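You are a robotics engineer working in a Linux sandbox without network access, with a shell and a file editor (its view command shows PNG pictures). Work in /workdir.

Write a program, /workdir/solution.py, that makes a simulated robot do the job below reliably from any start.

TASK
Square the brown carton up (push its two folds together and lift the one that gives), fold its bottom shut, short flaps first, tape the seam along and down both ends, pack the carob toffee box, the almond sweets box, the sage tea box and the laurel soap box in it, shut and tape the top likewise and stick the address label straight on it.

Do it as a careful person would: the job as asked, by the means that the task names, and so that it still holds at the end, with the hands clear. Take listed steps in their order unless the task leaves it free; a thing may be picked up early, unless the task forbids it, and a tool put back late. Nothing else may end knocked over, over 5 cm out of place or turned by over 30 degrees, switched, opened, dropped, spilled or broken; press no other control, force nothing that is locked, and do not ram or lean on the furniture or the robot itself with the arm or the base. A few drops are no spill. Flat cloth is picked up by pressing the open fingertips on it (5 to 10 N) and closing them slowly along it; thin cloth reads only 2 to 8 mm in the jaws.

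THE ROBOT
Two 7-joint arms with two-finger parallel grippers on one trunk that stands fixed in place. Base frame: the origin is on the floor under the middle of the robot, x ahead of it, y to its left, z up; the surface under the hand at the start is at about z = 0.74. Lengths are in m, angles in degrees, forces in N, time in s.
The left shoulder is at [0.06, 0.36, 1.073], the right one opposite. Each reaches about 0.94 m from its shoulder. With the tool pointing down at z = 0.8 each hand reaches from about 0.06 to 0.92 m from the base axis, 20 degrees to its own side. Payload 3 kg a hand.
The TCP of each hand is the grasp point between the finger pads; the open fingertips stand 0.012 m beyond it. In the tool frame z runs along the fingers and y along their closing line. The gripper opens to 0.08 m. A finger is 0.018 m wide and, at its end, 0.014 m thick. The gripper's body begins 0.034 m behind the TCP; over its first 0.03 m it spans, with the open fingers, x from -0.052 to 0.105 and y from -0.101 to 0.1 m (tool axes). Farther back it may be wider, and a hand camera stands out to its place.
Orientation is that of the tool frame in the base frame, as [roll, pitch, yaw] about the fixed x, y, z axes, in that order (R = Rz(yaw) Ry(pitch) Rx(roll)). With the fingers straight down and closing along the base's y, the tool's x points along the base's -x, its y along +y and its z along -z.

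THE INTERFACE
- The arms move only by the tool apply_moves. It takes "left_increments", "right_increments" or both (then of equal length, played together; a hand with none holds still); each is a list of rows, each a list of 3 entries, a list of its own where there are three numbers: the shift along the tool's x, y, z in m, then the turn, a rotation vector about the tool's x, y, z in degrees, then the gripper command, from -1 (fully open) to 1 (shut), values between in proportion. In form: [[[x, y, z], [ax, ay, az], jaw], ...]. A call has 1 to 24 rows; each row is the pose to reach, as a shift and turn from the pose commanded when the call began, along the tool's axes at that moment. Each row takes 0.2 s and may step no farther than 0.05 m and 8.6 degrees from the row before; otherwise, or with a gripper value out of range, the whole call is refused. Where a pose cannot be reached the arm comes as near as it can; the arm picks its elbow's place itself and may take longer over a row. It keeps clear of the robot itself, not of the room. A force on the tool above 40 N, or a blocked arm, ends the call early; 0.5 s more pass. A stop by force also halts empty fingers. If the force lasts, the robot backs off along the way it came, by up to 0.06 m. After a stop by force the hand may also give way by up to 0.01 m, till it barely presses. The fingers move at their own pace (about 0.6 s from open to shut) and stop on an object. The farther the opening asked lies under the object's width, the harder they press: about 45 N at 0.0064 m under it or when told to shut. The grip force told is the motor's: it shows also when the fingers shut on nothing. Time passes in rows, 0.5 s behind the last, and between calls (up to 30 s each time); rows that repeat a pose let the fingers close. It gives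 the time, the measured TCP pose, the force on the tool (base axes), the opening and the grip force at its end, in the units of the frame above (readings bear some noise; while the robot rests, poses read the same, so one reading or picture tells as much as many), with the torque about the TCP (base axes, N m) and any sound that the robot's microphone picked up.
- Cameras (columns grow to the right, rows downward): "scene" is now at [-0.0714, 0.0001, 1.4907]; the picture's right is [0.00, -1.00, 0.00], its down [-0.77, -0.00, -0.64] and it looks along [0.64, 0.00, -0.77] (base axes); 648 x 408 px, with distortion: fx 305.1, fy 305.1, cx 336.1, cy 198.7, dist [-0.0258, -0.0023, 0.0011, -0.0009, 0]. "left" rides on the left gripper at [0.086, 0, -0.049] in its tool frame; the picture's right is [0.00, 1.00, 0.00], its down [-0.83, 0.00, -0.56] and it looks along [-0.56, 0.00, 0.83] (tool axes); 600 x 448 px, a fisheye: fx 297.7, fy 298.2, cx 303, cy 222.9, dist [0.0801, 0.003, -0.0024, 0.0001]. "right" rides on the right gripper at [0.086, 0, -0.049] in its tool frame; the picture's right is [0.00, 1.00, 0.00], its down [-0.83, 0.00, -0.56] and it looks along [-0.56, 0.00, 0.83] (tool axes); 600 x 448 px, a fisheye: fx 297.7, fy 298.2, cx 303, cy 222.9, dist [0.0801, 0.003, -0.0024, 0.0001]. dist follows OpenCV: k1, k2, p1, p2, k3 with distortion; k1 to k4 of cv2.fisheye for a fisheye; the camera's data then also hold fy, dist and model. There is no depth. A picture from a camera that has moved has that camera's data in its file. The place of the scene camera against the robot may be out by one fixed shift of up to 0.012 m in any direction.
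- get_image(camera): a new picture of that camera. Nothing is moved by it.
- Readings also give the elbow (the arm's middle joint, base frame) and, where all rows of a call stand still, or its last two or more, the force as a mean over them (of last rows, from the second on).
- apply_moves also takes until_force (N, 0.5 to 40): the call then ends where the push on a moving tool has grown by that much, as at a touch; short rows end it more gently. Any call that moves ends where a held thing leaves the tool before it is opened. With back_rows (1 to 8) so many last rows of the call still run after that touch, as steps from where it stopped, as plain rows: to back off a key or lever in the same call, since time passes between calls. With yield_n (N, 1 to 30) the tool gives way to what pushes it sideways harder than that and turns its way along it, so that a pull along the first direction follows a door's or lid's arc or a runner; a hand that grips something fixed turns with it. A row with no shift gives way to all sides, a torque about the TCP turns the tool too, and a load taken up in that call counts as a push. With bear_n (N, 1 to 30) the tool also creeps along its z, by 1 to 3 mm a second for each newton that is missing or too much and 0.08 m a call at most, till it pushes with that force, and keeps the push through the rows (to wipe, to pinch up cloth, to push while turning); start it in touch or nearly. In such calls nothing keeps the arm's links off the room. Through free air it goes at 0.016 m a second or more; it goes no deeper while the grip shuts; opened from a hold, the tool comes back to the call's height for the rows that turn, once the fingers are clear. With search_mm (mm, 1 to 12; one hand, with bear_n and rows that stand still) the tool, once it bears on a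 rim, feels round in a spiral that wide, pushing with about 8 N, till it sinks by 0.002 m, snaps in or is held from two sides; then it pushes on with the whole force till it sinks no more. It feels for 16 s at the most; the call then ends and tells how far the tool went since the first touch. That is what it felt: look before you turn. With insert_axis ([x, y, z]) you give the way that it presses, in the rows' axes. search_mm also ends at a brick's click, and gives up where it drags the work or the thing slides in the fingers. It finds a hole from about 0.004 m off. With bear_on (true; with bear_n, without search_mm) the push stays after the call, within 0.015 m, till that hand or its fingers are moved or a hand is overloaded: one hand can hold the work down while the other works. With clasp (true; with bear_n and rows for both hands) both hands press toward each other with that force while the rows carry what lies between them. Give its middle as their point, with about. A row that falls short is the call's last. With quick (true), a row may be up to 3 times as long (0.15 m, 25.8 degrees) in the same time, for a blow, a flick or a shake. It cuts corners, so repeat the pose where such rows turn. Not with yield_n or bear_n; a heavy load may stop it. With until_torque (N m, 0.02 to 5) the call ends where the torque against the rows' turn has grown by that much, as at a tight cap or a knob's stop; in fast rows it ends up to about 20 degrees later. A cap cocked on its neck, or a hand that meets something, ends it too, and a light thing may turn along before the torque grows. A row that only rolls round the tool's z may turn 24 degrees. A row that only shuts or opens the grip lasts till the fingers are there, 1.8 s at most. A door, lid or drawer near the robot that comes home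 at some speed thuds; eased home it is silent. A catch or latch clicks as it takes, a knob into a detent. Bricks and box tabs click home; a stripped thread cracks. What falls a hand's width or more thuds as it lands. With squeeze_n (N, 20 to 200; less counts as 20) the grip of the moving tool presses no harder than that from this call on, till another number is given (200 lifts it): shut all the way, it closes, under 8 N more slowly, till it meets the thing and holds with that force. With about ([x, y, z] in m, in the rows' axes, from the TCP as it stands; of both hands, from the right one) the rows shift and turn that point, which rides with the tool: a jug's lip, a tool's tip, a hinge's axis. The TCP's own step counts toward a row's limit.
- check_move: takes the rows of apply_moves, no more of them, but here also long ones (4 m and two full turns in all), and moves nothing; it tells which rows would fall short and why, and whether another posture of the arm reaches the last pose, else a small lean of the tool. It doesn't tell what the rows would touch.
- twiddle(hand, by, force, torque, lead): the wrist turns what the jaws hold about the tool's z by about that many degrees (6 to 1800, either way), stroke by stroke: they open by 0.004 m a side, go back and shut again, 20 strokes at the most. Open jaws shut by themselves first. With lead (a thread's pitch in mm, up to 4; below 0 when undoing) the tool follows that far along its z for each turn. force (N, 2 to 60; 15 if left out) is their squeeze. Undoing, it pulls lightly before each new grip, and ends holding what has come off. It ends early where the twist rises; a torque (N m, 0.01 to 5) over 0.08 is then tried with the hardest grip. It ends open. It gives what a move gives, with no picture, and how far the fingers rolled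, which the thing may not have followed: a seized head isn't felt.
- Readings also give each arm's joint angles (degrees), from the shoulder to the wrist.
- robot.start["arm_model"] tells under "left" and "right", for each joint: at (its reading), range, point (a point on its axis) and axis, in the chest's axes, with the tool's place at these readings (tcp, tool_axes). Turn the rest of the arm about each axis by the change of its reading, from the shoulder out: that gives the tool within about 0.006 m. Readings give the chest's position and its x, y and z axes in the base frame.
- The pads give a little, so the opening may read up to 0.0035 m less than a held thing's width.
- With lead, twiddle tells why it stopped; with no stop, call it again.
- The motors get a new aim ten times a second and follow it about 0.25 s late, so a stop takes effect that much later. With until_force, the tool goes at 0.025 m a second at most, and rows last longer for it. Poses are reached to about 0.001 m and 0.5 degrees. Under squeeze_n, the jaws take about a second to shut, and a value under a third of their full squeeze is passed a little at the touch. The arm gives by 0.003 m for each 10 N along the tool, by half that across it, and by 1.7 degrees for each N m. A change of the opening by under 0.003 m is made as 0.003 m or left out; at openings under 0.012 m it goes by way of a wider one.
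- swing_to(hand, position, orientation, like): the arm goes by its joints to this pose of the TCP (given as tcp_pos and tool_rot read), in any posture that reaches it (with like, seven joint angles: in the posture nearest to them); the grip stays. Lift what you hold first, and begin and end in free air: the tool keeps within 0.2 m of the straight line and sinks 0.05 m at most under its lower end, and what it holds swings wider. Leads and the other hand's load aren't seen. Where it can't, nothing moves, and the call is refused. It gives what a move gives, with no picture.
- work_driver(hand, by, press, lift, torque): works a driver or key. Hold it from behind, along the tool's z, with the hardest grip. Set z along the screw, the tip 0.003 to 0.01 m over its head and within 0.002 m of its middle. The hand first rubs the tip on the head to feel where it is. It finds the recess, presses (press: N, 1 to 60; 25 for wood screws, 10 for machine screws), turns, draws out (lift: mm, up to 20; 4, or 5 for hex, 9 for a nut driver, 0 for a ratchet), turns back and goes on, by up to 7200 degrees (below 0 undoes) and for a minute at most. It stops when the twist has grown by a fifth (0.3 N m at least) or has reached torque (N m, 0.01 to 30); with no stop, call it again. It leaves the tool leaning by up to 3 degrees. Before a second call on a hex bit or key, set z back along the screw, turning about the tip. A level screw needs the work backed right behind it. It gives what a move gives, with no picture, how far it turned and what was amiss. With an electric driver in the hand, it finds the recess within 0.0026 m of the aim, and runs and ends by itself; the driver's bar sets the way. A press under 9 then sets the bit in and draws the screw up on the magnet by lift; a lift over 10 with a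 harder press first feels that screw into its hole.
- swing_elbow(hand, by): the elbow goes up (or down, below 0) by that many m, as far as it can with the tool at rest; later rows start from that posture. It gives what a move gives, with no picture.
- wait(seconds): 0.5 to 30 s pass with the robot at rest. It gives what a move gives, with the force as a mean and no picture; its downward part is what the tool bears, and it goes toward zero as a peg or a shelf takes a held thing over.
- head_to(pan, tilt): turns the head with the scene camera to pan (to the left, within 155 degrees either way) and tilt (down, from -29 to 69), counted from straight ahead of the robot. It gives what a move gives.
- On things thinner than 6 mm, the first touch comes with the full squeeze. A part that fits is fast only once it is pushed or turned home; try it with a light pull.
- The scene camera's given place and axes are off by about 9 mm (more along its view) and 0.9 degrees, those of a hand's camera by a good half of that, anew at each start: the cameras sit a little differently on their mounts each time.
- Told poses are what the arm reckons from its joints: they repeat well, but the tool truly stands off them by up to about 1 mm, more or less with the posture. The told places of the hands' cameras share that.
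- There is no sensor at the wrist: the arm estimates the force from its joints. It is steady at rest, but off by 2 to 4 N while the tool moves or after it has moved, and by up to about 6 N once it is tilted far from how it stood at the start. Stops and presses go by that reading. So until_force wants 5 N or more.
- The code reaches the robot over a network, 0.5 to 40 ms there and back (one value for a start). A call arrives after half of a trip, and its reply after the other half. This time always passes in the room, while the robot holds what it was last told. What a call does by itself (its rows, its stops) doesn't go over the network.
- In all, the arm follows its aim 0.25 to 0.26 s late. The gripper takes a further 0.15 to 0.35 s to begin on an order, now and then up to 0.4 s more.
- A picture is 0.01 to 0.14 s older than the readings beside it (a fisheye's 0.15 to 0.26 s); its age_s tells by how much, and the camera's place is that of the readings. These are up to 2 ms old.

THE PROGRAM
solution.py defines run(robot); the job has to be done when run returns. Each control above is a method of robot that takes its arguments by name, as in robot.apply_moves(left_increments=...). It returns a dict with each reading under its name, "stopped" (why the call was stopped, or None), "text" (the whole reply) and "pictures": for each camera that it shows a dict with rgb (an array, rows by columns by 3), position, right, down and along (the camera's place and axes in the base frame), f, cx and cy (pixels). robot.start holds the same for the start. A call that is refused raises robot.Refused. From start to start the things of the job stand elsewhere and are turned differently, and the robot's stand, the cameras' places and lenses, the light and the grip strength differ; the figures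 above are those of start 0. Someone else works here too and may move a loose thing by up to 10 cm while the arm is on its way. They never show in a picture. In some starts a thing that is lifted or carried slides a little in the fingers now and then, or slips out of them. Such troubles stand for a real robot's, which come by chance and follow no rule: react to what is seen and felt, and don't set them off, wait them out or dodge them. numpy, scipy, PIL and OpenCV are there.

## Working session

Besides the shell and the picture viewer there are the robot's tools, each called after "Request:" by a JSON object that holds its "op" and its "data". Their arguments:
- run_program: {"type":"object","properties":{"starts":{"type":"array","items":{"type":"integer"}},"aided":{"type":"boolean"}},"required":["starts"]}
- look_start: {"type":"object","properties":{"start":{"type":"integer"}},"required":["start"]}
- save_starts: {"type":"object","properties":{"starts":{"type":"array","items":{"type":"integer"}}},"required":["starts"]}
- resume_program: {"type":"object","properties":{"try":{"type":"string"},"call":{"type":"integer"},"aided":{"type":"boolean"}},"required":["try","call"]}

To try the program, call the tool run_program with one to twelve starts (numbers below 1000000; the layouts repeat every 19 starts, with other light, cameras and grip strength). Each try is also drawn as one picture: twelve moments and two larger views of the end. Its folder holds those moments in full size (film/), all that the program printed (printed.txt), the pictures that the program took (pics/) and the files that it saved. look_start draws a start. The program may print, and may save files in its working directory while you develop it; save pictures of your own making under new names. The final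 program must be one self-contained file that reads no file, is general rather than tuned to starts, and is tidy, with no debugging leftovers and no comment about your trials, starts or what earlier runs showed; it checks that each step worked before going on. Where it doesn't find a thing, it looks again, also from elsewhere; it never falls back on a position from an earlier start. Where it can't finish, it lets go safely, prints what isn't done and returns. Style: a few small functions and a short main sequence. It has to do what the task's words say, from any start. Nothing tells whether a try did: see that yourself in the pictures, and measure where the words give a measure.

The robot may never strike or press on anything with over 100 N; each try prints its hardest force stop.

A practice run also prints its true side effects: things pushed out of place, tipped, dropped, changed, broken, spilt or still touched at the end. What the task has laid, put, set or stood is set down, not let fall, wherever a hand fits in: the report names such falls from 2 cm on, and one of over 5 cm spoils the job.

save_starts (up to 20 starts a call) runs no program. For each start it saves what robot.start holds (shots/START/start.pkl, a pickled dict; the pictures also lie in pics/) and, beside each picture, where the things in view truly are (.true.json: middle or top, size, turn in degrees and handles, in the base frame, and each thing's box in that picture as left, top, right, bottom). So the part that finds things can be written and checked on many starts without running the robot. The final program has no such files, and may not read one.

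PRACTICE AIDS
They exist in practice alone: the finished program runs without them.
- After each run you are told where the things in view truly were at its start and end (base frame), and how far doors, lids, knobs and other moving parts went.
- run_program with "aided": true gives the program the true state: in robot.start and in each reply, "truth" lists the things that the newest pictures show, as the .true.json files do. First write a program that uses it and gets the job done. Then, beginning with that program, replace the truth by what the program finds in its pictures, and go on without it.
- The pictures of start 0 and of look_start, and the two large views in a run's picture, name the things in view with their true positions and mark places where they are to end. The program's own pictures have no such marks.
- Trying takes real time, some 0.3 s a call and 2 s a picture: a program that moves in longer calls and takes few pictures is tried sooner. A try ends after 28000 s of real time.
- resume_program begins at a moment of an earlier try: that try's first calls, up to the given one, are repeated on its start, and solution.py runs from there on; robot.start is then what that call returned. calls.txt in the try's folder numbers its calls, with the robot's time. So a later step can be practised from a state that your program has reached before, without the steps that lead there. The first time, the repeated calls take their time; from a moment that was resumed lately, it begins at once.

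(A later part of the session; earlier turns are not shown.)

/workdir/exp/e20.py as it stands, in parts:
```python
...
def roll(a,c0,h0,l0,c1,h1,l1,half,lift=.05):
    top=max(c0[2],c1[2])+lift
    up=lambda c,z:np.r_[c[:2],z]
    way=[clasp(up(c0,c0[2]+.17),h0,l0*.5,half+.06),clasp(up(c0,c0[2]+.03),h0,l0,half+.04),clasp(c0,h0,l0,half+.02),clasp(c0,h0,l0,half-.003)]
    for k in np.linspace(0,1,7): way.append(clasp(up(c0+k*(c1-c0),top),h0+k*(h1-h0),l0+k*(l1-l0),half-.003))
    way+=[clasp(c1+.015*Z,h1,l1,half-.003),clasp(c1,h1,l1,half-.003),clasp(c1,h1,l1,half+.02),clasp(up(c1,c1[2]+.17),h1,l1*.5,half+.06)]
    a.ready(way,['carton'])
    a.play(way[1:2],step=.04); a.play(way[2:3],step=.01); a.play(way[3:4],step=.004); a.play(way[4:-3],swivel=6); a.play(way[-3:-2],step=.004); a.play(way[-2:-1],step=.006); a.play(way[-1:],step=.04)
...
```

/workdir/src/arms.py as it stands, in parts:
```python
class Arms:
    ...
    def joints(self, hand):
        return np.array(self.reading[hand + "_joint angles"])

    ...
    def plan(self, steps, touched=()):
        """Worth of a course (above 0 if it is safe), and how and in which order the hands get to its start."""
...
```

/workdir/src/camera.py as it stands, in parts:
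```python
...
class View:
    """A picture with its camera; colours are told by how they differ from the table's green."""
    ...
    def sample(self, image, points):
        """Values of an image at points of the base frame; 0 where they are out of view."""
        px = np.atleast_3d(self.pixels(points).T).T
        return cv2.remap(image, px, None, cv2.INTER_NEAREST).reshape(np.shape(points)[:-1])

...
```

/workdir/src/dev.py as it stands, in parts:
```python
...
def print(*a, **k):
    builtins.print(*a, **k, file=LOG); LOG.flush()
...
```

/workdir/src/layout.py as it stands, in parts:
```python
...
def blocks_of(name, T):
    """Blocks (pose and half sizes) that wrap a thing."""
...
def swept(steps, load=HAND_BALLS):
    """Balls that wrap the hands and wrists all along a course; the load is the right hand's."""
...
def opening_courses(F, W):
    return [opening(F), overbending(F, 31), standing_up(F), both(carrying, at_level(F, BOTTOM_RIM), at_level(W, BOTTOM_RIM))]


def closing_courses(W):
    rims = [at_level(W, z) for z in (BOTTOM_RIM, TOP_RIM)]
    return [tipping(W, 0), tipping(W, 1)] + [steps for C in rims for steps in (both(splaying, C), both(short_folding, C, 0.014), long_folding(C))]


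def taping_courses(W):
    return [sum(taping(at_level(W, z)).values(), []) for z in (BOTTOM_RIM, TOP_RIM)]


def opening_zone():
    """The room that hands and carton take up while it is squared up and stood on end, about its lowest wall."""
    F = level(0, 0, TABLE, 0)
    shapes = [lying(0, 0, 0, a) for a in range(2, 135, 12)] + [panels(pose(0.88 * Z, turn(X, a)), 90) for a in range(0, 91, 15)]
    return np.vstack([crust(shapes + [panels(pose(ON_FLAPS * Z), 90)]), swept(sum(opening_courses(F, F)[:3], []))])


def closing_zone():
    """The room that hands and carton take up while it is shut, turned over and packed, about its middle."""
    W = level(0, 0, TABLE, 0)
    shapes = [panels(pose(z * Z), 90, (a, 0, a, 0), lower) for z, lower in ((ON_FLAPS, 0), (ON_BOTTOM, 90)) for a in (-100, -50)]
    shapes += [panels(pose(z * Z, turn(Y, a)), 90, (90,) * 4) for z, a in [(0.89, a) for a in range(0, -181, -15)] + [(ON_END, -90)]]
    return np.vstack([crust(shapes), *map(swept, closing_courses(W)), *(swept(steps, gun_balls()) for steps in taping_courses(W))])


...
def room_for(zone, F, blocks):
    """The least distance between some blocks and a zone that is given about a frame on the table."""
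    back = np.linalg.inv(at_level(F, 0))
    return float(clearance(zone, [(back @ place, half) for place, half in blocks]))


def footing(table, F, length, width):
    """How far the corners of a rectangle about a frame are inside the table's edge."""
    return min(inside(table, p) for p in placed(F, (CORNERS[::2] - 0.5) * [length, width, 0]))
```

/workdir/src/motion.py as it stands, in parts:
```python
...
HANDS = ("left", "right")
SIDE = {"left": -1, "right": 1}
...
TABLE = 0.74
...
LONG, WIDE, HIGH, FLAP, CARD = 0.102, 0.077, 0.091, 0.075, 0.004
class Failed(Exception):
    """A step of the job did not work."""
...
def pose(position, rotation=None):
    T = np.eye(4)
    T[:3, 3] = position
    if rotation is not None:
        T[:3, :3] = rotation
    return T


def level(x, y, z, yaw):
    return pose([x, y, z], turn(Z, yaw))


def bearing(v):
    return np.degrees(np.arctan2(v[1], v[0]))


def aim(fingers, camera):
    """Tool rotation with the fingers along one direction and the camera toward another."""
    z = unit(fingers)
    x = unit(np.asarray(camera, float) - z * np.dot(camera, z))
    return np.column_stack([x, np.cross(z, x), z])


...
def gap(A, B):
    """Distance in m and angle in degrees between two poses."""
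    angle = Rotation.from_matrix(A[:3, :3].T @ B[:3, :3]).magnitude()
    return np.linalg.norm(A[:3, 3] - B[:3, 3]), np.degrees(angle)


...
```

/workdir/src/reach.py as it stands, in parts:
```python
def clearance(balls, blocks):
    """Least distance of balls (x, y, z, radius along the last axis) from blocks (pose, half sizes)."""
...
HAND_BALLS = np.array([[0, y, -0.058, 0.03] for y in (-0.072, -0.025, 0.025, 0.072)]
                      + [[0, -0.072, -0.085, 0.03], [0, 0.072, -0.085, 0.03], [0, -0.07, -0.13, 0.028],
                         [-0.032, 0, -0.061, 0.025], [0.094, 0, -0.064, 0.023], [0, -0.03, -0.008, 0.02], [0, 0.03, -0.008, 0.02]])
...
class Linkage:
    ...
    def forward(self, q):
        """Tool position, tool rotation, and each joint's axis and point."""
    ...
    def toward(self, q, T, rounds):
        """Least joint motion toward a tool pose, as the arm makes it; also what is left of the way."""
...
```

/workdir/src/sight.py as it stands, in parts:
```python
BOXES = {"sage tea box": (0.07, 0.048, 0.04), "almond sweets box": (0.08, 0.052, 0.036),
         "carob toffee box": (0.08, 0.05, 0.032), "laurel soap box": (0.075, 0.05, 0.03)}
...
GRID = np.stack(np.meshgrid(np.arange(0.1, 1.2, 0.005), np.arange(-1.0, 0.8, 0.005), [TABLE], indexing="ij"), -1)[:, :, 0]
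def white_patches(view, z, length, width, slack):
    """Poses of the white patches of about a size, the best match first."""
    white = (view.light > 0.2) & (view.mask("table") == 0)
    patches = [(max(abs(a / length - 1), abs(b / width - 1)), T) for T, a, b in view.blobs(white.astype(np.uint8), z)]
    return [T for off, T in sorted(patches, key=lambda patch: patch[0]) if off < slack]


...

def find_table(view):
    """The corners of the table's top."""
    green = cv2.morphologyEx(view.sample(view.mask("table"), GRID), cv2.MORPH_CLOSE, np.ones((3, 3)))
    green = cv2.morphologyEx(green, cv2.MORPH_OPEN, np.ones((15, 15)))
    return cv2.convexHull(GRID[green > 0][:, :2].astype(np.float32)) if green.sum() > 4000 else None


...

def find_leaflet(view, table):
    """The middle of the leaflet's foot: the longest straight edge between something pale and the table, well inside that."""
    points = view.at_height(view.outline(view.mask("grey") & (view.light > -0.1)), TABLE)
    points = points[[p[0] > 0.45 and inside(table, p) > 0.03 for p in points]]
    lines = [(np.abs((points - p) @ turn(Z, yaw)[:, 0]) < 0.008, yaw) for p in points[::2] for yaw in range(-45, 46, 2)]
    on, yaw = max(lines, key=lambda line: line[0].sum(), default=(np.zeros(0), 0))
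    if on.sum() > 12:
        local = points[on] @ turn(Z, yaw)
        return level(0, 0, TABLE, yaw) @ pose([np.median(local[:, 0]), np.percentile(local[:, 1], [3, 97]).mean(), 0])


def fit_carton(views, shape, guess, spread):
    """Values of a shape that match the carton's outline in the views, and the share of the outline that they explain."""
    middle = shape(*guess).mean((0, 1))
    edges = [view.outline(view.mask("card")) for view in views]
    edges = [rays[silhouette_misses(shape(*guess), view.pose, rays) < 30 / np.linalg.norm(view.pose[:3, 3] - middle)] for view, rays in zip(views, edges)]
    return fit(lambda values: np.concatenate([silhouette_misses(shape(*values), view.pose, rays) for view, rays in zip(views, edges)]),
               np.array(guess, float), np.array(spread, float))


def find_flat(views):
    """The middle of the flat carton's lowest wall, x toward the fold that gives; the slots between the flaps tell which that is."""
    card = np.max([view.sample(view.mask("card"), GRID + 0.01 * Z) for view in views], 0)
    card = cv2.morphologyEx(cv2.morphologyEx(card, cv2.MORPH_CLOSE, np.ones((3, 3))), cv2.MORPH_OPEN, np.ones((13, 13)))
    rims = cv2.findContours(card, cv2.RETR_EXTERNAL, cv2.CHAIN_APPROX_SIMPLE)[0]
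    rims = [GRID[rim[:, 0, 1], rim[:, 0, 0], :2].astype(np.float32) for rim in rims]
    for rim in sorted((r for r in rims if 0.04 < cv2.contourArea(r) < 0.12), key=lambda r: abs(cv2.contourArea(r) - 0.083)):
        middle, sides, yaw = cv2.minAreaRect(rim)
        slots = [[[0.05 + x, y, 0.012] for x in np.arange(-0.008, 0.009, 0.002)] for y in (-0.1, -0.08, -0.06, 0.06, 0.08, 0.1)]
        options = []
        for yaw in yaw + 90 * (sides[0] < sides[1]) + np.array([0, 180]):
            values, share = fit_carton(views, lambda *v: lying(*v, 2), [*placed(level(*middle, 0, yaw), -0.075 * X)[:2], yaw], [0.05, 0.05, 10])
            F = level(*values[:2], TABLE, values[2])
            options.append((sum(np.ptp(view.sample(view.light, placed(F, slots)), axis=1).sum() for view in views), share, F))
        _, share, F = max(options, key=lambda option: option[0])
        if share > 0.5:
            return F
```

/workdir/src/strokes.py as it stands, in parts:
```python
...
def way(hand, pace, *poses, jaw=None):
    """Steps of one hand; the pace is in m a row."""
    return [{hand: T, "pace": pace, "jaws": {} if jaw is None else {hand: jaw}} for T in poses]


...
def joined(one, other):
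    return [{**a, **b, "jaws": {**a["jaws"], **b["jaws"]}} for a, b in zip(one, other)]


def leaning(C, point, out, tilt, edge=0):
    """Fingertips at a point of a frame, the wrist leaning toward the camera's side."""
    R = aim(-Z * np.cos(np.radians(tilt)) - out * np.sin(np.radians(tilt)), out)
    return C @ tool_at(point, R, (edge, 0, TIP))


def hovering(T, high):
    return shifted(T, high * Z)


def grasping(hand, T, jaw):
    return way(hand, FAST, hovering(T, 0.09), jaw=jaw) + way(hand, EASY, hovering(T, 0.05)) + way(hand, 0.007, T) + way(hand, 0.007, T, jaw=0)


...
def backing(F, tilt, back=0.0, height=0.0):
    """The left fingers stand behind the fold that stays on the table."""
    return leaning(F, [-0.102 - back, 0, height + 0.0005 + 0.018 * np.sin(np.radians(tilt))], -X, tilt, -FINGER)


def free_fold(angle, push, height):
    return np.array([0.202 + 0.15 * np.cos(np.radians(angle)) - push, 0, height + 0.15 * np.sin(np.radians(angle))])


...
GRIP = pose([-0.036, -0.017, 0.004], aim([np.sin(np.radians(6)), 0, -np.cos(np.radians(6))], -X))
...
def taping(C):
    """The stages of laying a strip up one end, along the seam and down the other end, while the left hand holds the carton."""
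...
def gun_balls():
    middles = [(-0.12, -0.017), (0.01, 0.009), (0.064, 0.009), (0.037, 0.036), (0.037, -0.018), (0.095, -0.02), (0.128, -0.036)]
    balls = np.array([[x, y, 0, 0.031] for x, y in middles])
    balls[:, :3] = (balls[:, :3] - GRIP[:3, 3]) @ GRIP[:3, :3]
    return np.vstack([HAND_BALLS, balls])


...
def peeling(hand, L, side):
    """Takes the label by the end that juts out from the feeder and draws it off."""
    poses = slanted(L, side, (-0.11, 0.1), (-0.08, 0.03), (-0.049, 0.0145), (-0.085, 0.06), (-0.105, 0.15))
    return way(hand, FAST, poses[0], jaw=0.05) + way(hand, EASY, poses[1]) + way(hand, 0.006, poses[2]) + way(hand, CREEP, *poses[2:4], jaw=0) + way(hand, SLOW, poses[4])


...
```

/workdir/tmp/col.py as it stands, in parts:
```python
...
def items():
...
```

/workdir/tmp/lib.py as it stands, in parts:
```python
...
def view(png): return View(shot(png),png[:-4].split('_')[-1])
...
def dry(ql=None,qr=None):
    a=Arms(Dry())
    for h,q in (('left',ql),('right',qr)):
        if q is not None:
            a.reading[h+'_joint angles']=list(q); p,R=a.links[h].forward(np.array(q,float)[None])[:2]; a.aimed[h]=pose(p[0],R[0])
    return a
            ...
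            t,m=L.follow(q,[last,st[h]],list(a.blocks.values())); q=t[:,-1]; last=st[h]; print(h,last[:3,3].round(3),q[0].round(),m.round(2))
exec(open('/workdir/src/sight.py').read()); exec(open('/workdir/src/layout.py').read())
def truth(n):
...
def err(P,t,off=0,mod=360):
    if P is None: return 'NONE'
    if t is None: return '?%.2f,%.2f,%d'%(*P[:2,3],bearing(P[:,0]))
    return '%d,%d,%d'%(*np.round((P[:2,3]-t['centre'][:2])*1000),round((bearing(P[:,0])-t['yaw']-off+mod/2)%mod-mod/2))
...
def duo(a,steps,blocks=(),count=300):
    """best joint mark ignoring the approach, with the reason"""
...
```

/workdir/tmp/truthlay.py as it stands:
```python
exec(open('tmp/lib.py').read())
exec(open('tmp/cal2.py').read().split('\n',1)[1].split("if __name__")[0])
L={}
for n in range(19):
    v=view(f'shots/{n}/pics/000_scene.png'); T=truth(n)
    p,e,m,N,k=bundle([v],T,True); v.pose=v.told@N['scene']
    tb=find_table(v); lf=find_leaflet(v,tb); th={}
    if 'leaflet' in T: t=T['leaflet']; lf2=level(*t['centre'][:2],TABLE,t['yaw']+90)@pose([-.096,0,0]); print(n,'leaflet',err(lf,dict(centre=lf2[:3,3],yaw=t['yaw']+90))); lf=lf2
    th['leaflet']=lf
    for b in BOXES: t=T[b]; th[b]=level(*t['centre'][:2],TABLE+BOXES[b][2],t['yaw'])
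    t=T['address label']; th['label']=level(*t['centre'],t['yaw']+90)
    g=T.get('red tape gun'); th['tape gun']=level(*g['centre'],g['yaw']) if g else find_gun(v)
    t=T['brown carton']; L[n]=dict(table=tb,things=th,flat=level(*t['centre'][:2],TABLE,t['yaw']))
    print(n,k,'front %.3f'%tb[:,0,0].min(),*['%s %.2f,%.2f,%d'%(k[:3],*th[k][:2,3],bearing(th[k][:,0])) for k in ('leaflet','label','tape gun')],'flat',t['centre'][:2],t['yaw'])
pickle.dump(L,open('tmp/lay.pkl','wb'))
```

```bash
cd /workdir && python3 - <<'EOF'
s=open('src/sight.py').read()
a=s.index('def find_leaflet'); b=s.index('def fit_carton')
s=s[:a]+'''def patches(mask, grain):
    """Outlines in the base frame of the patches of a mask over the grid, without specks up to a size in cells."""
    mask = cv2.morphologyEx(cv2.morphologyEx(mask, cv2.MORPH_CLOSE, np.ones((3, 3))), cv2.MORPH_OPEN, np.ones((grain, grain)))
    rims = cv2.findContours(mask, cv2.RETR_EXTERNAL, cv2.CHAIN_APPROX_SIMPLE)[0]
    return [GRID[rim[:, 0, 1], rim[:, 0, 0], :2].astype(np.float32) for rim in rims]


def find_table(view):
    """The outline of the table's top."""
    green = [rim for rim in patches(view.sample(view.mask("table"), GRID), 15) if cv2.contourArea(rim) > 0.02]
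    return cv2.convexHull(np.vstack(green)) if green else None


def inside(table, point):
    return cv2.pointPolygonTest(table, (float(point[0]), float(point[1])), True)


def find_leaflet(view, table):
    """The middle of the leaflet's foot: the near edge of the large pale patch that stands on the table."""
    pale = view.sample(view.mask("grey") & (view.light > -0.1), GRID)
    pale[pale > 0] = [inside(table, point) > 0.04 for point in GRID[pale > 0]]
    hulls = [cv2.convexHull(rim) for rim in patches(pale, 1)]
    hull = max(hulls, key=cv2.contourArea, default=np.zeros((1, 1, 2), np.float32))
    corners = cv2.approxPolyDP(hull, 0.012, True)[:, 0]
    ends = max(zip(corners, np.roll(corners, 1, 0)), key=lambda ends: ends[1][1] - ends[0][1])
    if ends[1][1] - ends[0][1] > 0.2:
        return level(*np.mean(ends, 0), TABLE, bearing(ends[1] - ends[0]) - 90)


'''+s[b:]
a=s.index('def find_table'); b=s.index('def patches')
s=s[:a]+s[b:]
s=s.replace('''    card = cv2.morphologyEx(cv2.morphologyEx(card, cv2.MORPH_CLOSE, np.ones((3, 3))), cv2.MORPH_OPEN, np.ones((13, 13)))
    rims = cv2.findContours(card, cv2.RETR_EXTERNAL, cv2.CHAIN_APPROX_SIMPLE)[0]
    rims = [GRID[rim[:, 0, 1], rim[:, 0, 0], :2].astype(np.float32) for rim in rims]
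    for rim in sorted((r for r in rims if''','''    for rim in sorted((r for r in patches(card, 13) if''')
s=s.replace("    patches = [(max(abs(a","    found = [(max(abs(a").replace("sorted(patches, key=lambda patch","sorted(found, key=lambda patch")
open('src/sight.py','w').write(s)
EOF
cat > tmp/t.py <<'EOF'
exec(open('tmp/lib.py').read())
for f in sorted(glob.glob('runs/053*/views.pkl')):
    out,T=pickle.load(open(f,'rb')); v=View(out[0][2],'scene'); tb=find_table(v); print(f,err(find_leaflet(v,tb),None),T.get('leaflet',{}).get('centre'),T.get('leaflet',{}).get('yaw'))
for n in range(19):
    v=view(f'shots/{n}/pics/000_scene.png'); print(n,err(find_leaflet(v,find_table(v)),None),end=' ')
EOF
OMP_NUM_THREADS=1 python3 tmp/t.py
```

```text
runs/053_start14/views.pkl ?0.60,-0.23,-12 [0.674, -0.242, 0.873] -102.0
runs/053_start16/views.pkl ?0.65,-0.11,16 [0.766, -0.085, 0.873] -72.0
runs/053_start3/views.pkl ?0.73,-0.23,0 [0.809, -0.25, 0.873] -90.0
runs/053_start9/views.pkl ?0.75,-0.21,3 [0.817, -0.207, 0.873] -88.0
0 ?0.79,-0.27,-4 1 ?0.84,-0.35,-9 2 ?0.72,-0.27,-1 3 ?0.69,-0.19,-7 4 ?0.70,-0.18,0 5 ?0.69,-0.30,4 6 ?0.80,-0.39,0 7 ?0.77,-0.17,-7 8 ?0.73,-0.15,-1 9 ?0.75,-0.21,4 10 ?0.79,-0.21,0 11 ?0.72,-0.22,-3 12 ?0.82,-0.23,-3 13 ?0.77,-0.24,16 14 ?0.60,-0.23,-12 15 ?0.73,-0.37,-4 16 ?0.65,-0.11,15 17 ?0.75,-0.26,-8 18 ?0.82,-0.33,0 
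```

```bash
cd /workdir && OMP_NUM_THREADS=1 python3 tmp/truthlay.py >/dev/null; cat > tmp/room.py <<'EOF'
exec(open('tmp/lib.py').read())
import time
L=pickle.load(open('tmp/lay.pkl','rb'))
t0=time.time(); cz,oz=closing_zone(),opening_zone(); print(len(cz),len(oz),time.time()-t0)
FIX=('leaflet','label','tape gun')
for n,l in L.items():
    th=l['things']; B={k:blocks_of(k,T) for k,T in th.items()}
    vis={'peel':[swept(peeling('left',th['label'],s)) for s in (1,-1)],'grip':[swept(grasping('right',th['tape gun']@GRIP,.045))]}
    res=[]
    for yaw,xs in ((205,(.48,.5,.52,.54)),(215,(.44,.46,.48,.5,.52,.54)),(225,(.42,.44,.46,.48))):
        for x in xs:
            for y in np.arange(-.34,0,.02):
                W=level(x,y,TABLE,yaw); cb=[(W@pose([0,0,.05]),np.array([.104,.079,.05]))]; cb2=[(W@pose([0,0,.11]),np.array([.104,.079,.11]))]
                r={k:room_for(cz,W,B[k]) for k in FIX}; r['foot']=footing(l['table'],W,.2,.15)+.01
                r['peel']=max(clearance(v,cb) for v in vis['peel']); r['grip']=clearance(vis['grip'][0],cb2)
                res.append((min(r.values()),x,y,yaw,r))
    b=max(res,key=lambda r:r[0]); print(n,'W %.3f (%.2f,%.2f,%d)'%b[:4],{k[:4]:int(v*1000) for k,v in b[4].items()},sum(r[0]>.015 for r in res),end=' | ')
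    res=[]
    for yaw,xs in ((-75,np.arange(.36,.57,.02)),(-90,np.arange(.42,.57,.02)),(-105,np.arange(.48,.57,.02))):
        for x in xs:
            for y in np.arange(-.34,0,.02):
                F=level(x,y,TABLE,yaw); r={k:room_for(oz,F,B[k]) for k in FIX}; r['foot']=footing(l['table'],F,.2,.15)+.01
                res.append((min(r.values()),x,y,yaw,r))
    b=max(res,key=lambda r:r[0]); print('O %.3f (%.2f,%.2f,%d)'%b[:4],{k[:4]:int(v*1000) for k,v in b[4].items()},sum(r[0]>.015 for r in res),flush=True)
EOF
OMP_NUM_THREADS=1 python3 tmp/room.py
```

```text
10569 5369 0.13521623611450195
0 W 0.071 (0.50,-0.28,215) {'leaf': 91, 'labe': 72, 'tape': 71, 'foot': 82, 'peel': 145, 'grip': 158} 102 | O 0.032 (0.42,-0.14,-90) {'leaf': 207, 'labe': 38, 'tape': 32, 'foot': 52} 23
1 W 0.051 (0.50,-0.28,215) {'leaf': 102, 'labe': 51, 'tape': 54, 'foot': 64, 'peel': 65, 'grip': 120} 50 | O 0.040 (0.44,-0.04,-90) {'leaf': 213, 'labe': 39, 'tape': 64, 'foot': 55} 26
2 W 0.053 (0.42,-0.20,225) {'leaf': 66, 'labe': 70, 'tape': 61, 'foot': 53, 'peel': 98, 'grip': 149} 38 | O 0.009 (0.36,-0.10,-75) {'leaf': 123, 'labe': 20, 'tape': 9, 'foot': 47} 0
3 W 0.045 (0.42,-0.18,225) {'leaf': 44, 'labe': 53, 'tape': 60, 'foot': 68, 'peel': 78, 'grip': 165} 20 | O 0.009 (0.36,-0.08,-75) {'leaf': 94, 'labe': 16, 'tape': 9, 'foot': 51} 0
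4 W 0.061 (0.42,-0.16,225) {'leaf': 66, 'labe': 78, 'tape': 60, 'foot': 81, 'peel': 107, 'grip': 138} 34 | O 0.009 (0.36,-0.04,-75) {'leaf': 123, 'labe': 16, 'tape': 9, 'foot': 51} 0
5 W 0.051 (0.42,-0.20,225) {'leaf': 52, 'labe': 58, 'tape': 51, 'foot': 92, 'peel': 77, 'grip': 119} 31 | O 0.009 (0.36,-0.02,-75) {'leaf': 107, 'labe': 54, 'tape': 9, 'foot': 73} 0
6 W 0.059 (0.54,-0.26,205) {'leaf': 78, 'labe': 69, 'tape': 77, 'foot': 68, 'peel': 58, 'grip': 179} 36 | O 0.056 (0.48,-0.02,-90) {'leaf': 160, 'labe': 70, 'tape': 100, 'foot': 56} 91
7 W 0.068 (0.50,-0.20,215) {'leaf': 67, 'labe': 73, 'tape': 69, 'foot': 72, 'peel': 102, 'grip': 151} 69 | O 0.027 (0.42,-0.06,-90) {'leaf': 181, 'labe': 26, 'tape': 43, 'foot': 43} 6
8 W 0.057 (0.44,-0.20,215) {'leaf': 59, 'labe': 74, 'tape': 57, 'foot': 62, 'peel': 83, 'grip': 137} 40 | O 0.018 (0.38,-0.02,-75) {'leaf': 104, 'labe': 43, 'tape': 18, 'foot': 35} 4
9 W 0.067 (0.44,-0.04,215) {'leaf': 66, 'labe': 78, 'tape': 74, 'foot': 69, 'peel': 112, 'grip': 192} 49 | O -0.015 (0.42,-0.06,-90) {'leaf': 135, 'labe': 31, 'tape': -15, 'foot': 94} 0
10 W 0.041 (0.48,-0.18,205) {'leaf': 120, 'labe': 44, 'tape': 51, 'foot': 106, 'peel': 40, 'grip': 132} 40 | O 0.016 (0.42,-0.04,-90) {'leaf': 199, 'labe': 16, 'tape': 21, 'foot': 94} 2
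11 W 0.039 (0.44,-0.20,215) {'leaf': 76, 'labe': 39, 'tape': 41, 'foot': 111, 'peel': 39, 'grip': 114} 18 | O 0.009 (0.36,-0.06,-75) {'leaf': 140, 'labe': 49, 'tape': 9, 'foot': 64} 0
12 W 0.078 (0.48,-0.22,205) {'leaf': 118, 'labe': 96, 'tape': 85, 'foot': 78, 'peel': 120, 'grip': 214} 142 | O 0.062 (0.42,-0.10,-90) {'leaf': 198, 'labe': 65, 'tape': 62, 'foot': 61} 60
13 W 0.087 (0.46,-0.12,215) {'leaf': 89, 'labe': 88, 'tape': 97, 'foot': 87, 'peel': 121, 'grip': 227} 141 | O 0.031 (0.38,-0.02,-75) {'leaf': 148, 'labe': 64, 'tape': 30, 'foot': 38} 14
14 W -0.031 (0.42,-0.06,225) {'leaf': -31, 'labe': -31, 'tape': 161, 'foot': 74, 'peel': 14, 'grip': 379} 0 | O 0.005 (0.36,-0.02,-75) {'leaf': 4, 'labe': 11, 'tape': 99, 'foot': 51} 0
15 W 0.038 (0.44,-0.28,215) {'leaf': 78, 'labe': 38, 'tape': 44, 'foot': 82, 'peel': 45, 'grip': 162} 24 | O 0.028 (0.36,-0.08,-75) {'leaf': 148, 'labe': 27, 'tape': 34, 'foot': 54} 5
16 W 0.060 (0.44,-0.14,215) {'leaf': 60, 'labe': 147, 'tape': 59, 'foot': 70, 'peel': 201, 'grip': 180} 51 | O 0.020 (0.36,-0.06,-75) {'leaf': 126, 'labe': 56, 'tape': 20, 'foot': 20} 8
17 W 0.050 (0.42,-0.30,225) {'leaf': 82, 'labe': 49, 'tape': 63, 'foot': 84, 'peel': 98, 'grip': 137} 28 | O 0.014 (0.36,-0.18,-75) {'leaf': 136, 'labe': 26, 'tape': 13, 'foot': 53} 0
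18 W 0.081 (0.50,-0.18,205) {'leaf': 121, 'labe': 80, 'tape': 89, 'foot': 80, 'peel': 126, 'grip': 200} 130 | O 0.056 (0.44,-0.06,-90) {'leaf': 200, 'labe': 55, 'tape': 55, 'foot': 67} 27
```

```bash
cd /workdir && cat > tmp/scanW.py <<'EOF'
exec(open('tmp/lib.py').read())
a=dry()
def tp(C):
    st=sum(taping(C).values(),[]); return st
for yaw in map(int,sys.argv[1:]):
  print('yaw',yaw)
  for x in (.34,.37,.40,.44,.48,.52,.56):
    row=[]
    for y in (-.32,-.24,-.16,-.08,0,.08):
        W=level(x,y,TABLE,yaw); worst=(9,'')
        cs=[('t%d'%k,s) for k,s in enumerate(taping_courses(W))]+list(zip(('f0','f1','sp0','sh0','lo0','sp1','sh1','lo1'),closing_courses(W)))
        for nm,st in cs:
            a.links['right'].load=gun_balls() if nm[0]=='t' else HAND_BALLS
            m,w=duo(a,st,count=150)
            if m<worst[0]: worst=(m,nm+':'+w)
            if m<-.3: break
        row.append('%5.2f %-15s'%worst)
    print(x,*row,flush=True)
EOF
(OMP_NUM_THREADS=1 python3 tmp/scanW.py 215 235 > tmp/s1.txt &  OMP_NUM_THREADS=1 python3 tmp/scanW.py 205 225 > tmp/s2.txt; wait); cat tmp/s2.txt tmp/s1.txt
```

```text
yaw 205
0.34 -0.96 t0:r:self@29    -3.34 t0:r:self@25    -9.00 t0:r:miss@26    -9.00 t0:r:miss@30    -9.00 t0:r:miss@30    -9.00 t0:l:miss@14   
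0.37 -0.54 t0:r:self@25    -2.48 t0:r:self@25    -9.00 t0:r:miss@26    -9.00 t0:r:miss@30    -9.00 t0:r:miss@24    -9.00 t0:l:miss@14   
0.4 -8.58 sh0:r:miss@2    -1.50 t0:r:self@24    -0.76 t0:r:self@25    -8.52 t0:r:miss@24    -9.00 t0:r:miss@24    -9.00 t0:l:miss@14   
0.44 -2.26 t0:l:miss@31    -0.18 t0:r:self@24     0.09 f0:l:j6@15      -0.68 t0:r:room@30    -4.84 t0:r:miss@24    -9.00 t1:l:miss@14   
0.48 -9.00 t0:l:miss@17     0.39 sh1:b@7:18-18    0.39 sh1:b@7:18-18    0.35 t0:r:j4@24      -0.05 f0:r:j6@5       -9.00 f0:l:miss@15   
0.52 -9.00 t0:l:miss@16    -0.82 sh0:l:miss@2     0.39 sh1:b@7:18-18    0.39 sh1:b@7:18-18    0.27 f1:l:j5@3       -9.00 f0:l:miss@15   
0.56 -9.00 t0:l:miss@16    -9.00 t0:l:miss@31     0.39 sh1:b@7:18-18    0.39 sh1:b@7:18-18   -9.00 t0:r:miss@22    -9.00 t0:r:miss@5    
yaw 225
0.34 -0.36 t0:b@0:8-3      -1.27 f1:l:miss@11    -1.45 t0:r:self@25    -0.59 t0:r:self@24    -2.20 t1:l:miss@16    -9.00 t0:l:miss@16   
0.37 -9.00 t0:l:miss@31    -0.97 f1:l:miss@14    -0.47 t0:r:self@24    -2.08 f0:l:miss@11    -9.00 f0:l:miss@15    -2.32 t0:l:miss@16   
0.4 -9.00 t0:l:miss@31    -4.46 sh1:r:miss@2    -0.38 f0:l:miss@2     -2.14 f0:l:miss@10    -4.39 f0:l:miss@15    -9.00 t1:l:miss@16   
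0.44 -9.00 t0:l:miss@31     0.30 sh1:r:j4@2       0.39 sh1:b@7:18-18   -2.17 f0:l:miss@10    -1.94 f0:l:miss@11    -9.00 f0:l:miss@15   
0.48 -9.00 t0:l:miss@17     0.35 t0:b@0:16-4      0.39 sh1:b@7:18-18    0.39 sh1:b@7:18-18   -1.97 f0:l:miss@10    -9.00 t0:r:miss@27   
0.52 -9.00 t0:l:miss@2     -0.61 t0:b@2:8-3      -0.19 t0:b@2:8-3      -9.00 t0:r:miss@26    -9.00 t0:r:miss@5     -9.00 t0:r:miss@28   
0.56 -9.00 t0:l:miss@2     -9.00 t0:l:miss@31    -9.00 t0:r:miss@27    -9.00 t0:r:miss@5     -9.00 t0:r:miss@5     -9.00 t0:r:miss@30   
yaw 215
0.34 -9.00 sh0:r:miss@2    -1.62 t0:r:self@25    -2.30 t0:r:self@24    -5.40 t0:r:miss@26    -9.00 t0:r:miss@24    -9.00 t0:l:miss@14   
0.37 -9.00 sh0:r:miss@2    -0.97 t0:r:self@25    -1.46 t0:r:self@24    -0.62 t0:r:room@30    -3.38 t0:r:miss@24    -9.00 t0:l:miss@14   
0.4 -9.00 sh1:r:miss@2    -0.96 sh0:r:miss@2    -0.52 t0:r:self@24    -1.65 f0:l:miss@11    -2.35 f0:l:room@4     -4.70 t0:l:miss@14   
0.44 -9.00 t0:l:miss@31     0.15 sh1:r:j4@2       0.39 sh1:b@7:18-18    0.39 sh1:b@7:18-18   -2.30 f0:l:room@7     -5.70 t1:l:miss@14   
0.48 -9.00 t0:l:miss@17     0.39 sh1:b@7:18-18    0.39 sh1:b@7:18-18    0.39 sh1:b@7:18-18    0.16 f0:l:j7@15      -1.83 f0:l:miss@15   
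0.52 -9.00 t0:l:miss@17     0.39 sh1:b@7:18-18    0.39 sh1:b@7:18-18    0.33 f0:l:miss@2     -2.20 t0:r:miss@23    -9.00 t0:r:miss@5    
0.56 -9.00 t0:l:miss@16    -3.74 t0:l:miss@31    -9.00 t0:r:miss@26    -4.34 t0:r:miss@5     -9.00 t0:r:miss@25    -9.00 t0:r:miss@5    
yaw 235
0.34 -9.00 t0:l:miss@31    -9.00 sh0:r:miss@2    -0.39 f1:l:miss@13    -0.14 f1:l:miss@14    -9.00 t1:l:miss@16    -9.00 t0:l:miss@16   
0.37 -9.00 t0:l:miss@31    -1.64 f1:l:miss@12    -1.49 sh1:r:miss@2     0.25 f1:l:j7@14      -9.00 f0:l:miss@15    -9.00 t1:l:miss@16   
0.4 -9.00 t0:l:miss@31    -1.95 f1:l:miss@12     0.19 sh1:r:j4@2       0.39 sh1:b@7:18-18   -6.38 f0:l:miss@2     -8.20 t1:l:miss@16   
0.44 -9.00 t0:l:miss@31    -1.98 f1:l:miss@14    -2.33 f1:l:miss@11     0.39 sh1:b@7:18-18   -2.17 f0:l:miss@10    -9.00 t0:r:miss@5    
0.48 -9.00 t0:l:miss@17    -0.73 t0:b@2:8-3      -0.31 t0:b@2:8-3      -0.35 t0:b@2:8-3      -9.00 t0:r:miss@26    -9.00 t0:r:miss@26   
0.52 -9.00 t0:l:miss@17    -9.00 t0:l:miss@31    -9.00 t0:r:miss@27    -9.00 t0:r:miss@27    -9.00 t0:r:miss@28    -9.00 t0:r:miss@5    
0.56 -9.00 t0:l:miss@3     -9.00 t0:l:miss@31    -9.00 t0:r:miss@28    -9.00 t0:r:miss@5     -9.00 t0:r:miss@27    -9.00 t0:r:miss@5    
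```

```bash
cd /workdir && cat >> src/layout.py <<'EOF'


def first_workable(options, worth, works, what):
    """The best of some options that passes a costly test."""
    ranked = sorted(((worth(option), k) for k, option in enumerate(options)), reverse=True)
    for value, k in ranked[:40]:
        if works(options[k]):
            return options[k]
    raise Failed(f"there is no room to {what}")


def reachable(arms, courses, load=HAND_BALLS):
    """Whether the arms could follow all of some courses once the boxes are out of the way."""
    before, arms.links["right"].load = arms.links["right"].load, load
    able = all(arms.plan(steps, ("carton", *BOXES))[0] > 0 for steps in courses)
    arms.links["right"].load = before
    return able


def fixtures(arms):
    return [block for name in ("leaflet", "label", "tape gun") for block in arms.blocks.get(name, [])]


def choose_bench(arms, table, places):
    """Where on the table the carton is shut, packed and labelled."""
    zone, fixed = closing_zone(), fixtures(arms)
    visits = [swept(peeling("left", places["label"], 1)), swept(grasping("right", places["tape gun"] @ GRIP, 0.045))]

    def worth(W):
        x, y = W[:2, 3]
        carton = [(hovering(W, 0.06), np.array([LONG, WIDE, 0.06]))]
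        room = min(0.035, room_for(zone, W, fixed), footing(table, W, 0.2, 0.15) + 0.01, *(clearance(balls, carton) for balls in visits))
        return room - 0.1 * abs(x - 0.48) - 0.03 * abs(y + 0.16) - 0.3 * max(0, abs(y + 0.16) - 0.08) - 4e-4 * abs(bearing(W[:, 0]) + 145 + 220 * (x - 0.48))

    options = [level(x, y, TABLE, 215 - 220 * (x - 0.48) + askew) for x in np.arange(0.36, 0.57, 0.02) for y in np.arange(-0.3, 0, 0.02) for askew in (-6, 0, 6)]
    return first_workable(options, worth, lambda W: reachable(arms, taping_courses(W), gun_balls()) and reachable(arms, closing_courses(W)), "shut the carton")


def choose_opening(arms, table, flat, bench):
    """Where the carton is squared up: where it lies, if that will do."""
    zone, fixed = opening_zone(), fixtures(arms)

    def worth(F):
        x, y = F[:2, 3]
        cramped = max(0, 0.42 - 0.004 * (bearing(F[:, 0]) + 90) - x) + max(0, abs(y + 0.15) - 0.1)
        room = min(0.025, room_for(zone, F, fixed), footing(table, F, 0.2, 0.15) + 0.01)
        return room - 0.4 * cramped - 0.02 * gap(F, bench)[0] - 0.02 * gap(F, flat)[0] - 2e-4 * abs(bearing(F[:, 0]) + 90) + 0.004 * (F is flat)

    options = [flat] + [level(x, y, TABLE, yaw) for x in np.arange(0.34, 0.57, 0.02) for y in np.arange(-0.3, 0.07, 0.02) for yaw in (-70, -80, -90, -100)]
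    return first_workable(options, worth, lambda F: reachable(arms, opening_courses(F, bench)), "square the carton up")
EOF
cat > tmp/lay.py <<'EOF'
exec(open('tmp/lib.py').read())
import time
L=pickle.load(open('tmp/lay.pkl','rb'))
def home():
    a=dry()
    for h in HANDS:
        q,m=a.links[h].toward(a.joints(h)[None],pose([.48,-SIDE[h]*.46,1.16],aim(-Z,-X)),20); a.reading[h+'_joint angles']=list(q[0]); p,R=a.links[h].forward(q)[:2]; a.aimed[h]=pose(p[0],R[0])
    return a
def f(T): return '(%.2f,%.2f,%d)'%(*T[:2,3],round(bearing(T[:,0])))
_fw=first_workable
def first_workable(options,worth,works,what):
    n=[0]
    def w(o): n[0]+=1; return works(o)
    try: return _fw(options,worth,w,what)
    finally: print('[%d]'%n[0],end='')
if __name__=='__main__':
  cz,oz=closing_zone(),opening_zone()
  for n in map(int,sys.argv[1:]):
    l=L[n]; a=home(); th=l['things']; a.blocks={k:blocks_of(k,T) for k,T in th.items()}; t0=time.time(); print(n,end=' ')
    try:
        W=choose_bench(a,l['table'],th); print('W',f(W),int(1000*room_for(cz,W,fixtures(a))),end=' ')
        O=choose_opening(a,l['table'],l['flat'],W); print('O',f(O),int(1000*room_for(oz,O,fixtures(a))),'from',f(l['flat']),end=' ')
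        pickle.dump((W,O),open(f'tmp/WO{n}.pkl','wb'))
    except Failed as e: print(e,end=' ')
    print('%.0fs'%(time.time()-t0),flush=True)
EOF
(OMP_NUM_THREADS=1 python3 tmp/lay.py 0 1 2 3 4 5 6 7 8 9 > tmp/s1.txt &  OMP_NUM_THREADS=1 python3 tmp/lay.py 10 11 12 13 14 15 16 17 18 > tmp/s2.txt; wait); cat tmp/s1.txt tmp/s2.txt
```

```text
0 [1]W (0.48,-0.22,-145) 37 [1]O (0.42,-0.14,-90) 32 from (0.56,-0.23,-113) 25s
1 [1]W (0.48,-0.24,-151) 32 [1]O (0.42,-0.10,-90) 25 from (0.61,-0.24,-81) 25s
2 [1]W (0.46,-0.20,-141) 37 [8]O (0.38,-0.08,-70) 5 from (0.41,-0.17,-90) 44s
3 [1]W (0.42,-0.18,-132) 44 [7]O (0.38,-0.08,-70) 5 from (0.41,-0.17,-90) 43s
4 [1]W (0.46,-0.16,-141) 37 [7]O (0.38,-0.04,-80) -1 from (0.41,-0.12,-90) 42s
5 [1]W (0.44,-0.18,-136) 34 [1]O (0.40,-0.06,-80) 9 from (0.36,-0.21,-68) 26s
6 [9]W (0.50,-0.24,-149) 61 [1]O (0.52,-0.12,-90) 27 from (0.59,-0.21,-79) 42s
7 [1]W (0.48,-0.16,-145) 57 [1]O (0.42,-0.08,-90) 26 from (0.59,-0.20,177) 26s
8 [1]W (0.46,-0.18,-141) 35 [1]O (0.40,-0.06,-80) 21 from (0.48,-0.14,-119) 26s
9 [1]W (0.46,-0.08,-141) 42 [1]O (0.40,-0.04,-100) 22 from (0.39,-0.11,-72) 25s
10 [1]W (0.48,-0.20,-145) 38 [1]O (0.42,-0.04,-90) 16 from (0.42,-0.18,-20) 25s
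11 [1]W (0.46,-0.20,-147) 41 [1]O (0.38,-0.06,-80) 9 from (0.36,-0.21,-4) 25s
12 [1]W (0.48,-0.18,-145) 46 [1]O (0.46,-0.14,-90) 25 from (0.59,-0.19,-70) 25s
13 [1]W (0.48,-0.16,-145) 78 [1]O (0.42,-0.06,-80) 26 from (0.45,-0.18,-68) 25s
14 [20]W (0.38,-0.08,-123) 1 [11]O (0.36,-0.08,-80) 6 from (0.35,-0.18,-91) 165s
15 [2]W (0.46,-0.28,-147) 33 [1]O (0.38,-0.14,-80) 23 from (0.39,-0.27,-105) 26s
16 [1]W (0.46,-0.16,-141) 40 [1]O (0.42,-0.18,-90) 12 from (0.42,-0.18,21) 26s
17 [8]W (0.46,-0.28,-141) 31 [5]O (0.36,-0.12,-70) 12 from (0.45,-0.28,-10) 60s
18 [1]W (0.48,-0.16,-145) 59 [1]O (0.46,-0.16,-100) 24 from (0.53,-0.26,-42) 24s
```

```bash
cd /workdir && cat > tmp/t.py <<'EOF'
exec(open('tmp/lay.py').read().split("if __name__")[0])
l=L[14]; th=l['things']; B={k:blocks_of(k,T) for k,T in th.items()}
W0=level(0,0,TABLE,0)
Z1={nm:swept(s) for nm,s in zip(('f0','f1','sp0','sh0','lo0','sp1','sh1','lo1'),closing_courses(W0))}
Z1.update({'t%d'%k:swept(s,gun_balls()) for k,s in enumerate(taping_courses(W0))})
Z1['crust']=closing_zone()[closing_zone()[:,3]<.005]
for W in (level(.38,-.08,TABLE,-123),level(.38,-.12,TABLE,-123),level(.40,-.12,TABLE,-127),level(.40,-.16,TABLE,-127),level(.36,-.1,TABLE,-120)):
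    print(f(W),*['%s:%d/%d'%(k,1000*room_for(z,W,B['leaflet']),1000*room_for(z,W,B['label'])) for k,z in Z1.items()])
def opening2(F,sg):
    def step(pace, angle, push, tilt, back=0.0, height=0.0):
        right = leaning(F, free_fold(angle, push, height - 0.003), sg*X, sg*np.interp(angle, [10, 40], [-7, 0]), -sg*FINGER)
        return joined(way("left", pace, backing(F, tilt, back, height), jaw=0.04), way("right", pace, right, jaw=0.04))
    rise = [(2, 0, 5), (2, 0.016, 5), (5, 0.021, 5), (8, 0.021, 5), (12, 0.018, 5), (17, 0.013, 5), (25, 0.009, 5), (35, 0.006, 8),
            (50, 0.004, 20), (65, 0.002, 23), (78, 0.002, 23), (60, -0.008, 23), (45, -0.02, 23)]
    return (step(FAST, 2, -0.015, 5, 0.015, 0.12) + step(BRISK, 2, -0.015, 5, 0.015, 0.04) + step(SLOW, 2, -0.015, 5, 0.015)
            + sum((step(0.006, *given) for given in rise), []) + way("right", BRISK, leaning(F, free_fold(45, -0.04, 0.1), sg*X, 0)))
a=dry()
for h in (-70,-90,-105):
  for x in (.36,.42,.5):
    print(h,x,*['%5.2f %-9s'%duo(a,opening2(level(x,y,TABLE,h),-1),count=150) for y in (-.05,-.15,-.25)],'|',*['%5.2f %-9s'%duo(a,opening2(level(x,y,TABLE,h),1),count=150) for y in (-.05,-.15,-.25)])
EOF
OMP_NUM_THREADS=1 python3 tmp/t.py
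```

```text
(0.38,-0.08,-123) f0:34/87 f1:6/63 sp0:83/170 sh0:190/127 lo0:57/151 sp1:50/114 sh1:156/56 lo1:23/97 t0:40/39 t1:5/1 crust:73/61
(0.38,-0.12,-123) f0:27/121 f1:0/100 sp0:76/199 sh0:182/133 lo0:49/175 sp1:42/147 sh1:148/65 lo1:16/130 t0:33/54 t1:-1/18 crust:65/95
(0.40,-0.12,-127) f0:15/117 f1:-17/105 sp0:64/195 sh0:163/131 lo0:38/166 sp1:30/144 sh1:129/61 lo1:5/114 t0:16/48 t1:-22/12 crust:46/83
(0.40,-0.16,-127) f0:7/135 f1:-25/119 sp0:57/210 sh0:156/145 lo0:31/186 sp1:23/160 sh1:122/85 lo1:-2/140 t0:11/78 t1:-29/37 crust:38/115
(0.36,-0.10,-120) f0:45/103 f1:19/78 sp0:94/185 sh0:205/136 lo0:66/164 sp1:60/129 sh1:171/71 lo1:33/115 t0:56/60 t1:22/24 crust:88/87
-70 0.36  0.98 l:miss@12  1.00 l:miss@12  1.00 l:miss@12 |  0.98 l:miss@12  1.00 l:miss@12  1.00 l:miss@12
-70 0.42  0.98 l:miss@12  1.00 l:miss@12  1.00 l:miss@12 |  0.98 l:miss@12  1.00 l:miss@12  1.00 l:miss@12
-70 0.5  1.00 l:miss@12  1.00 l:miss@12  1.00 l:miss@12 |  1.00 l:miss@12  1.00 l:miss@12  1.00 l:miss@12
-90 0.36 -0.07 r:j7@5     0.05 r:j4@14    0.66 r:j4@14   |  0.42 r:j4@15    0.46 r:j4@14    0.68 r:j4@14  
-90 0.42  0.64 r:j4@12    1.00 r:miss@17  1.00 l:miss@12 |  1.00 l:miss@12  1.00 l:miss@12  1.00 l:miss@12
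-90 0.5  0.99 l:miss@12  1.00 l:miss@12  0.99 l:miss@12 |  0.99 l:miss@12  1.00 l:miss@12  0.99 l:miss@12
-105 0.36 -9.00 r:miss@13 -9.00 r:miss@17  0.00 r:j4@14   | -9.00 r:miss@17 -9.00 r:miss@17 -0.00 r:j4@14  
-105 0.42 -2.17 r:room@17 -0.00 r:j2@2     0.67 r:j4@14   |  0.10 r:j4@2     0.36 r:j2@17    0.65 r:j4@14  
-105 0.5  0.12 r:room@17  1.00 r:miss@17  1.00 l:miss@2  |  1.00 l:miss@2   1.00 l:miss@2   1.00 l:miss@2 
```

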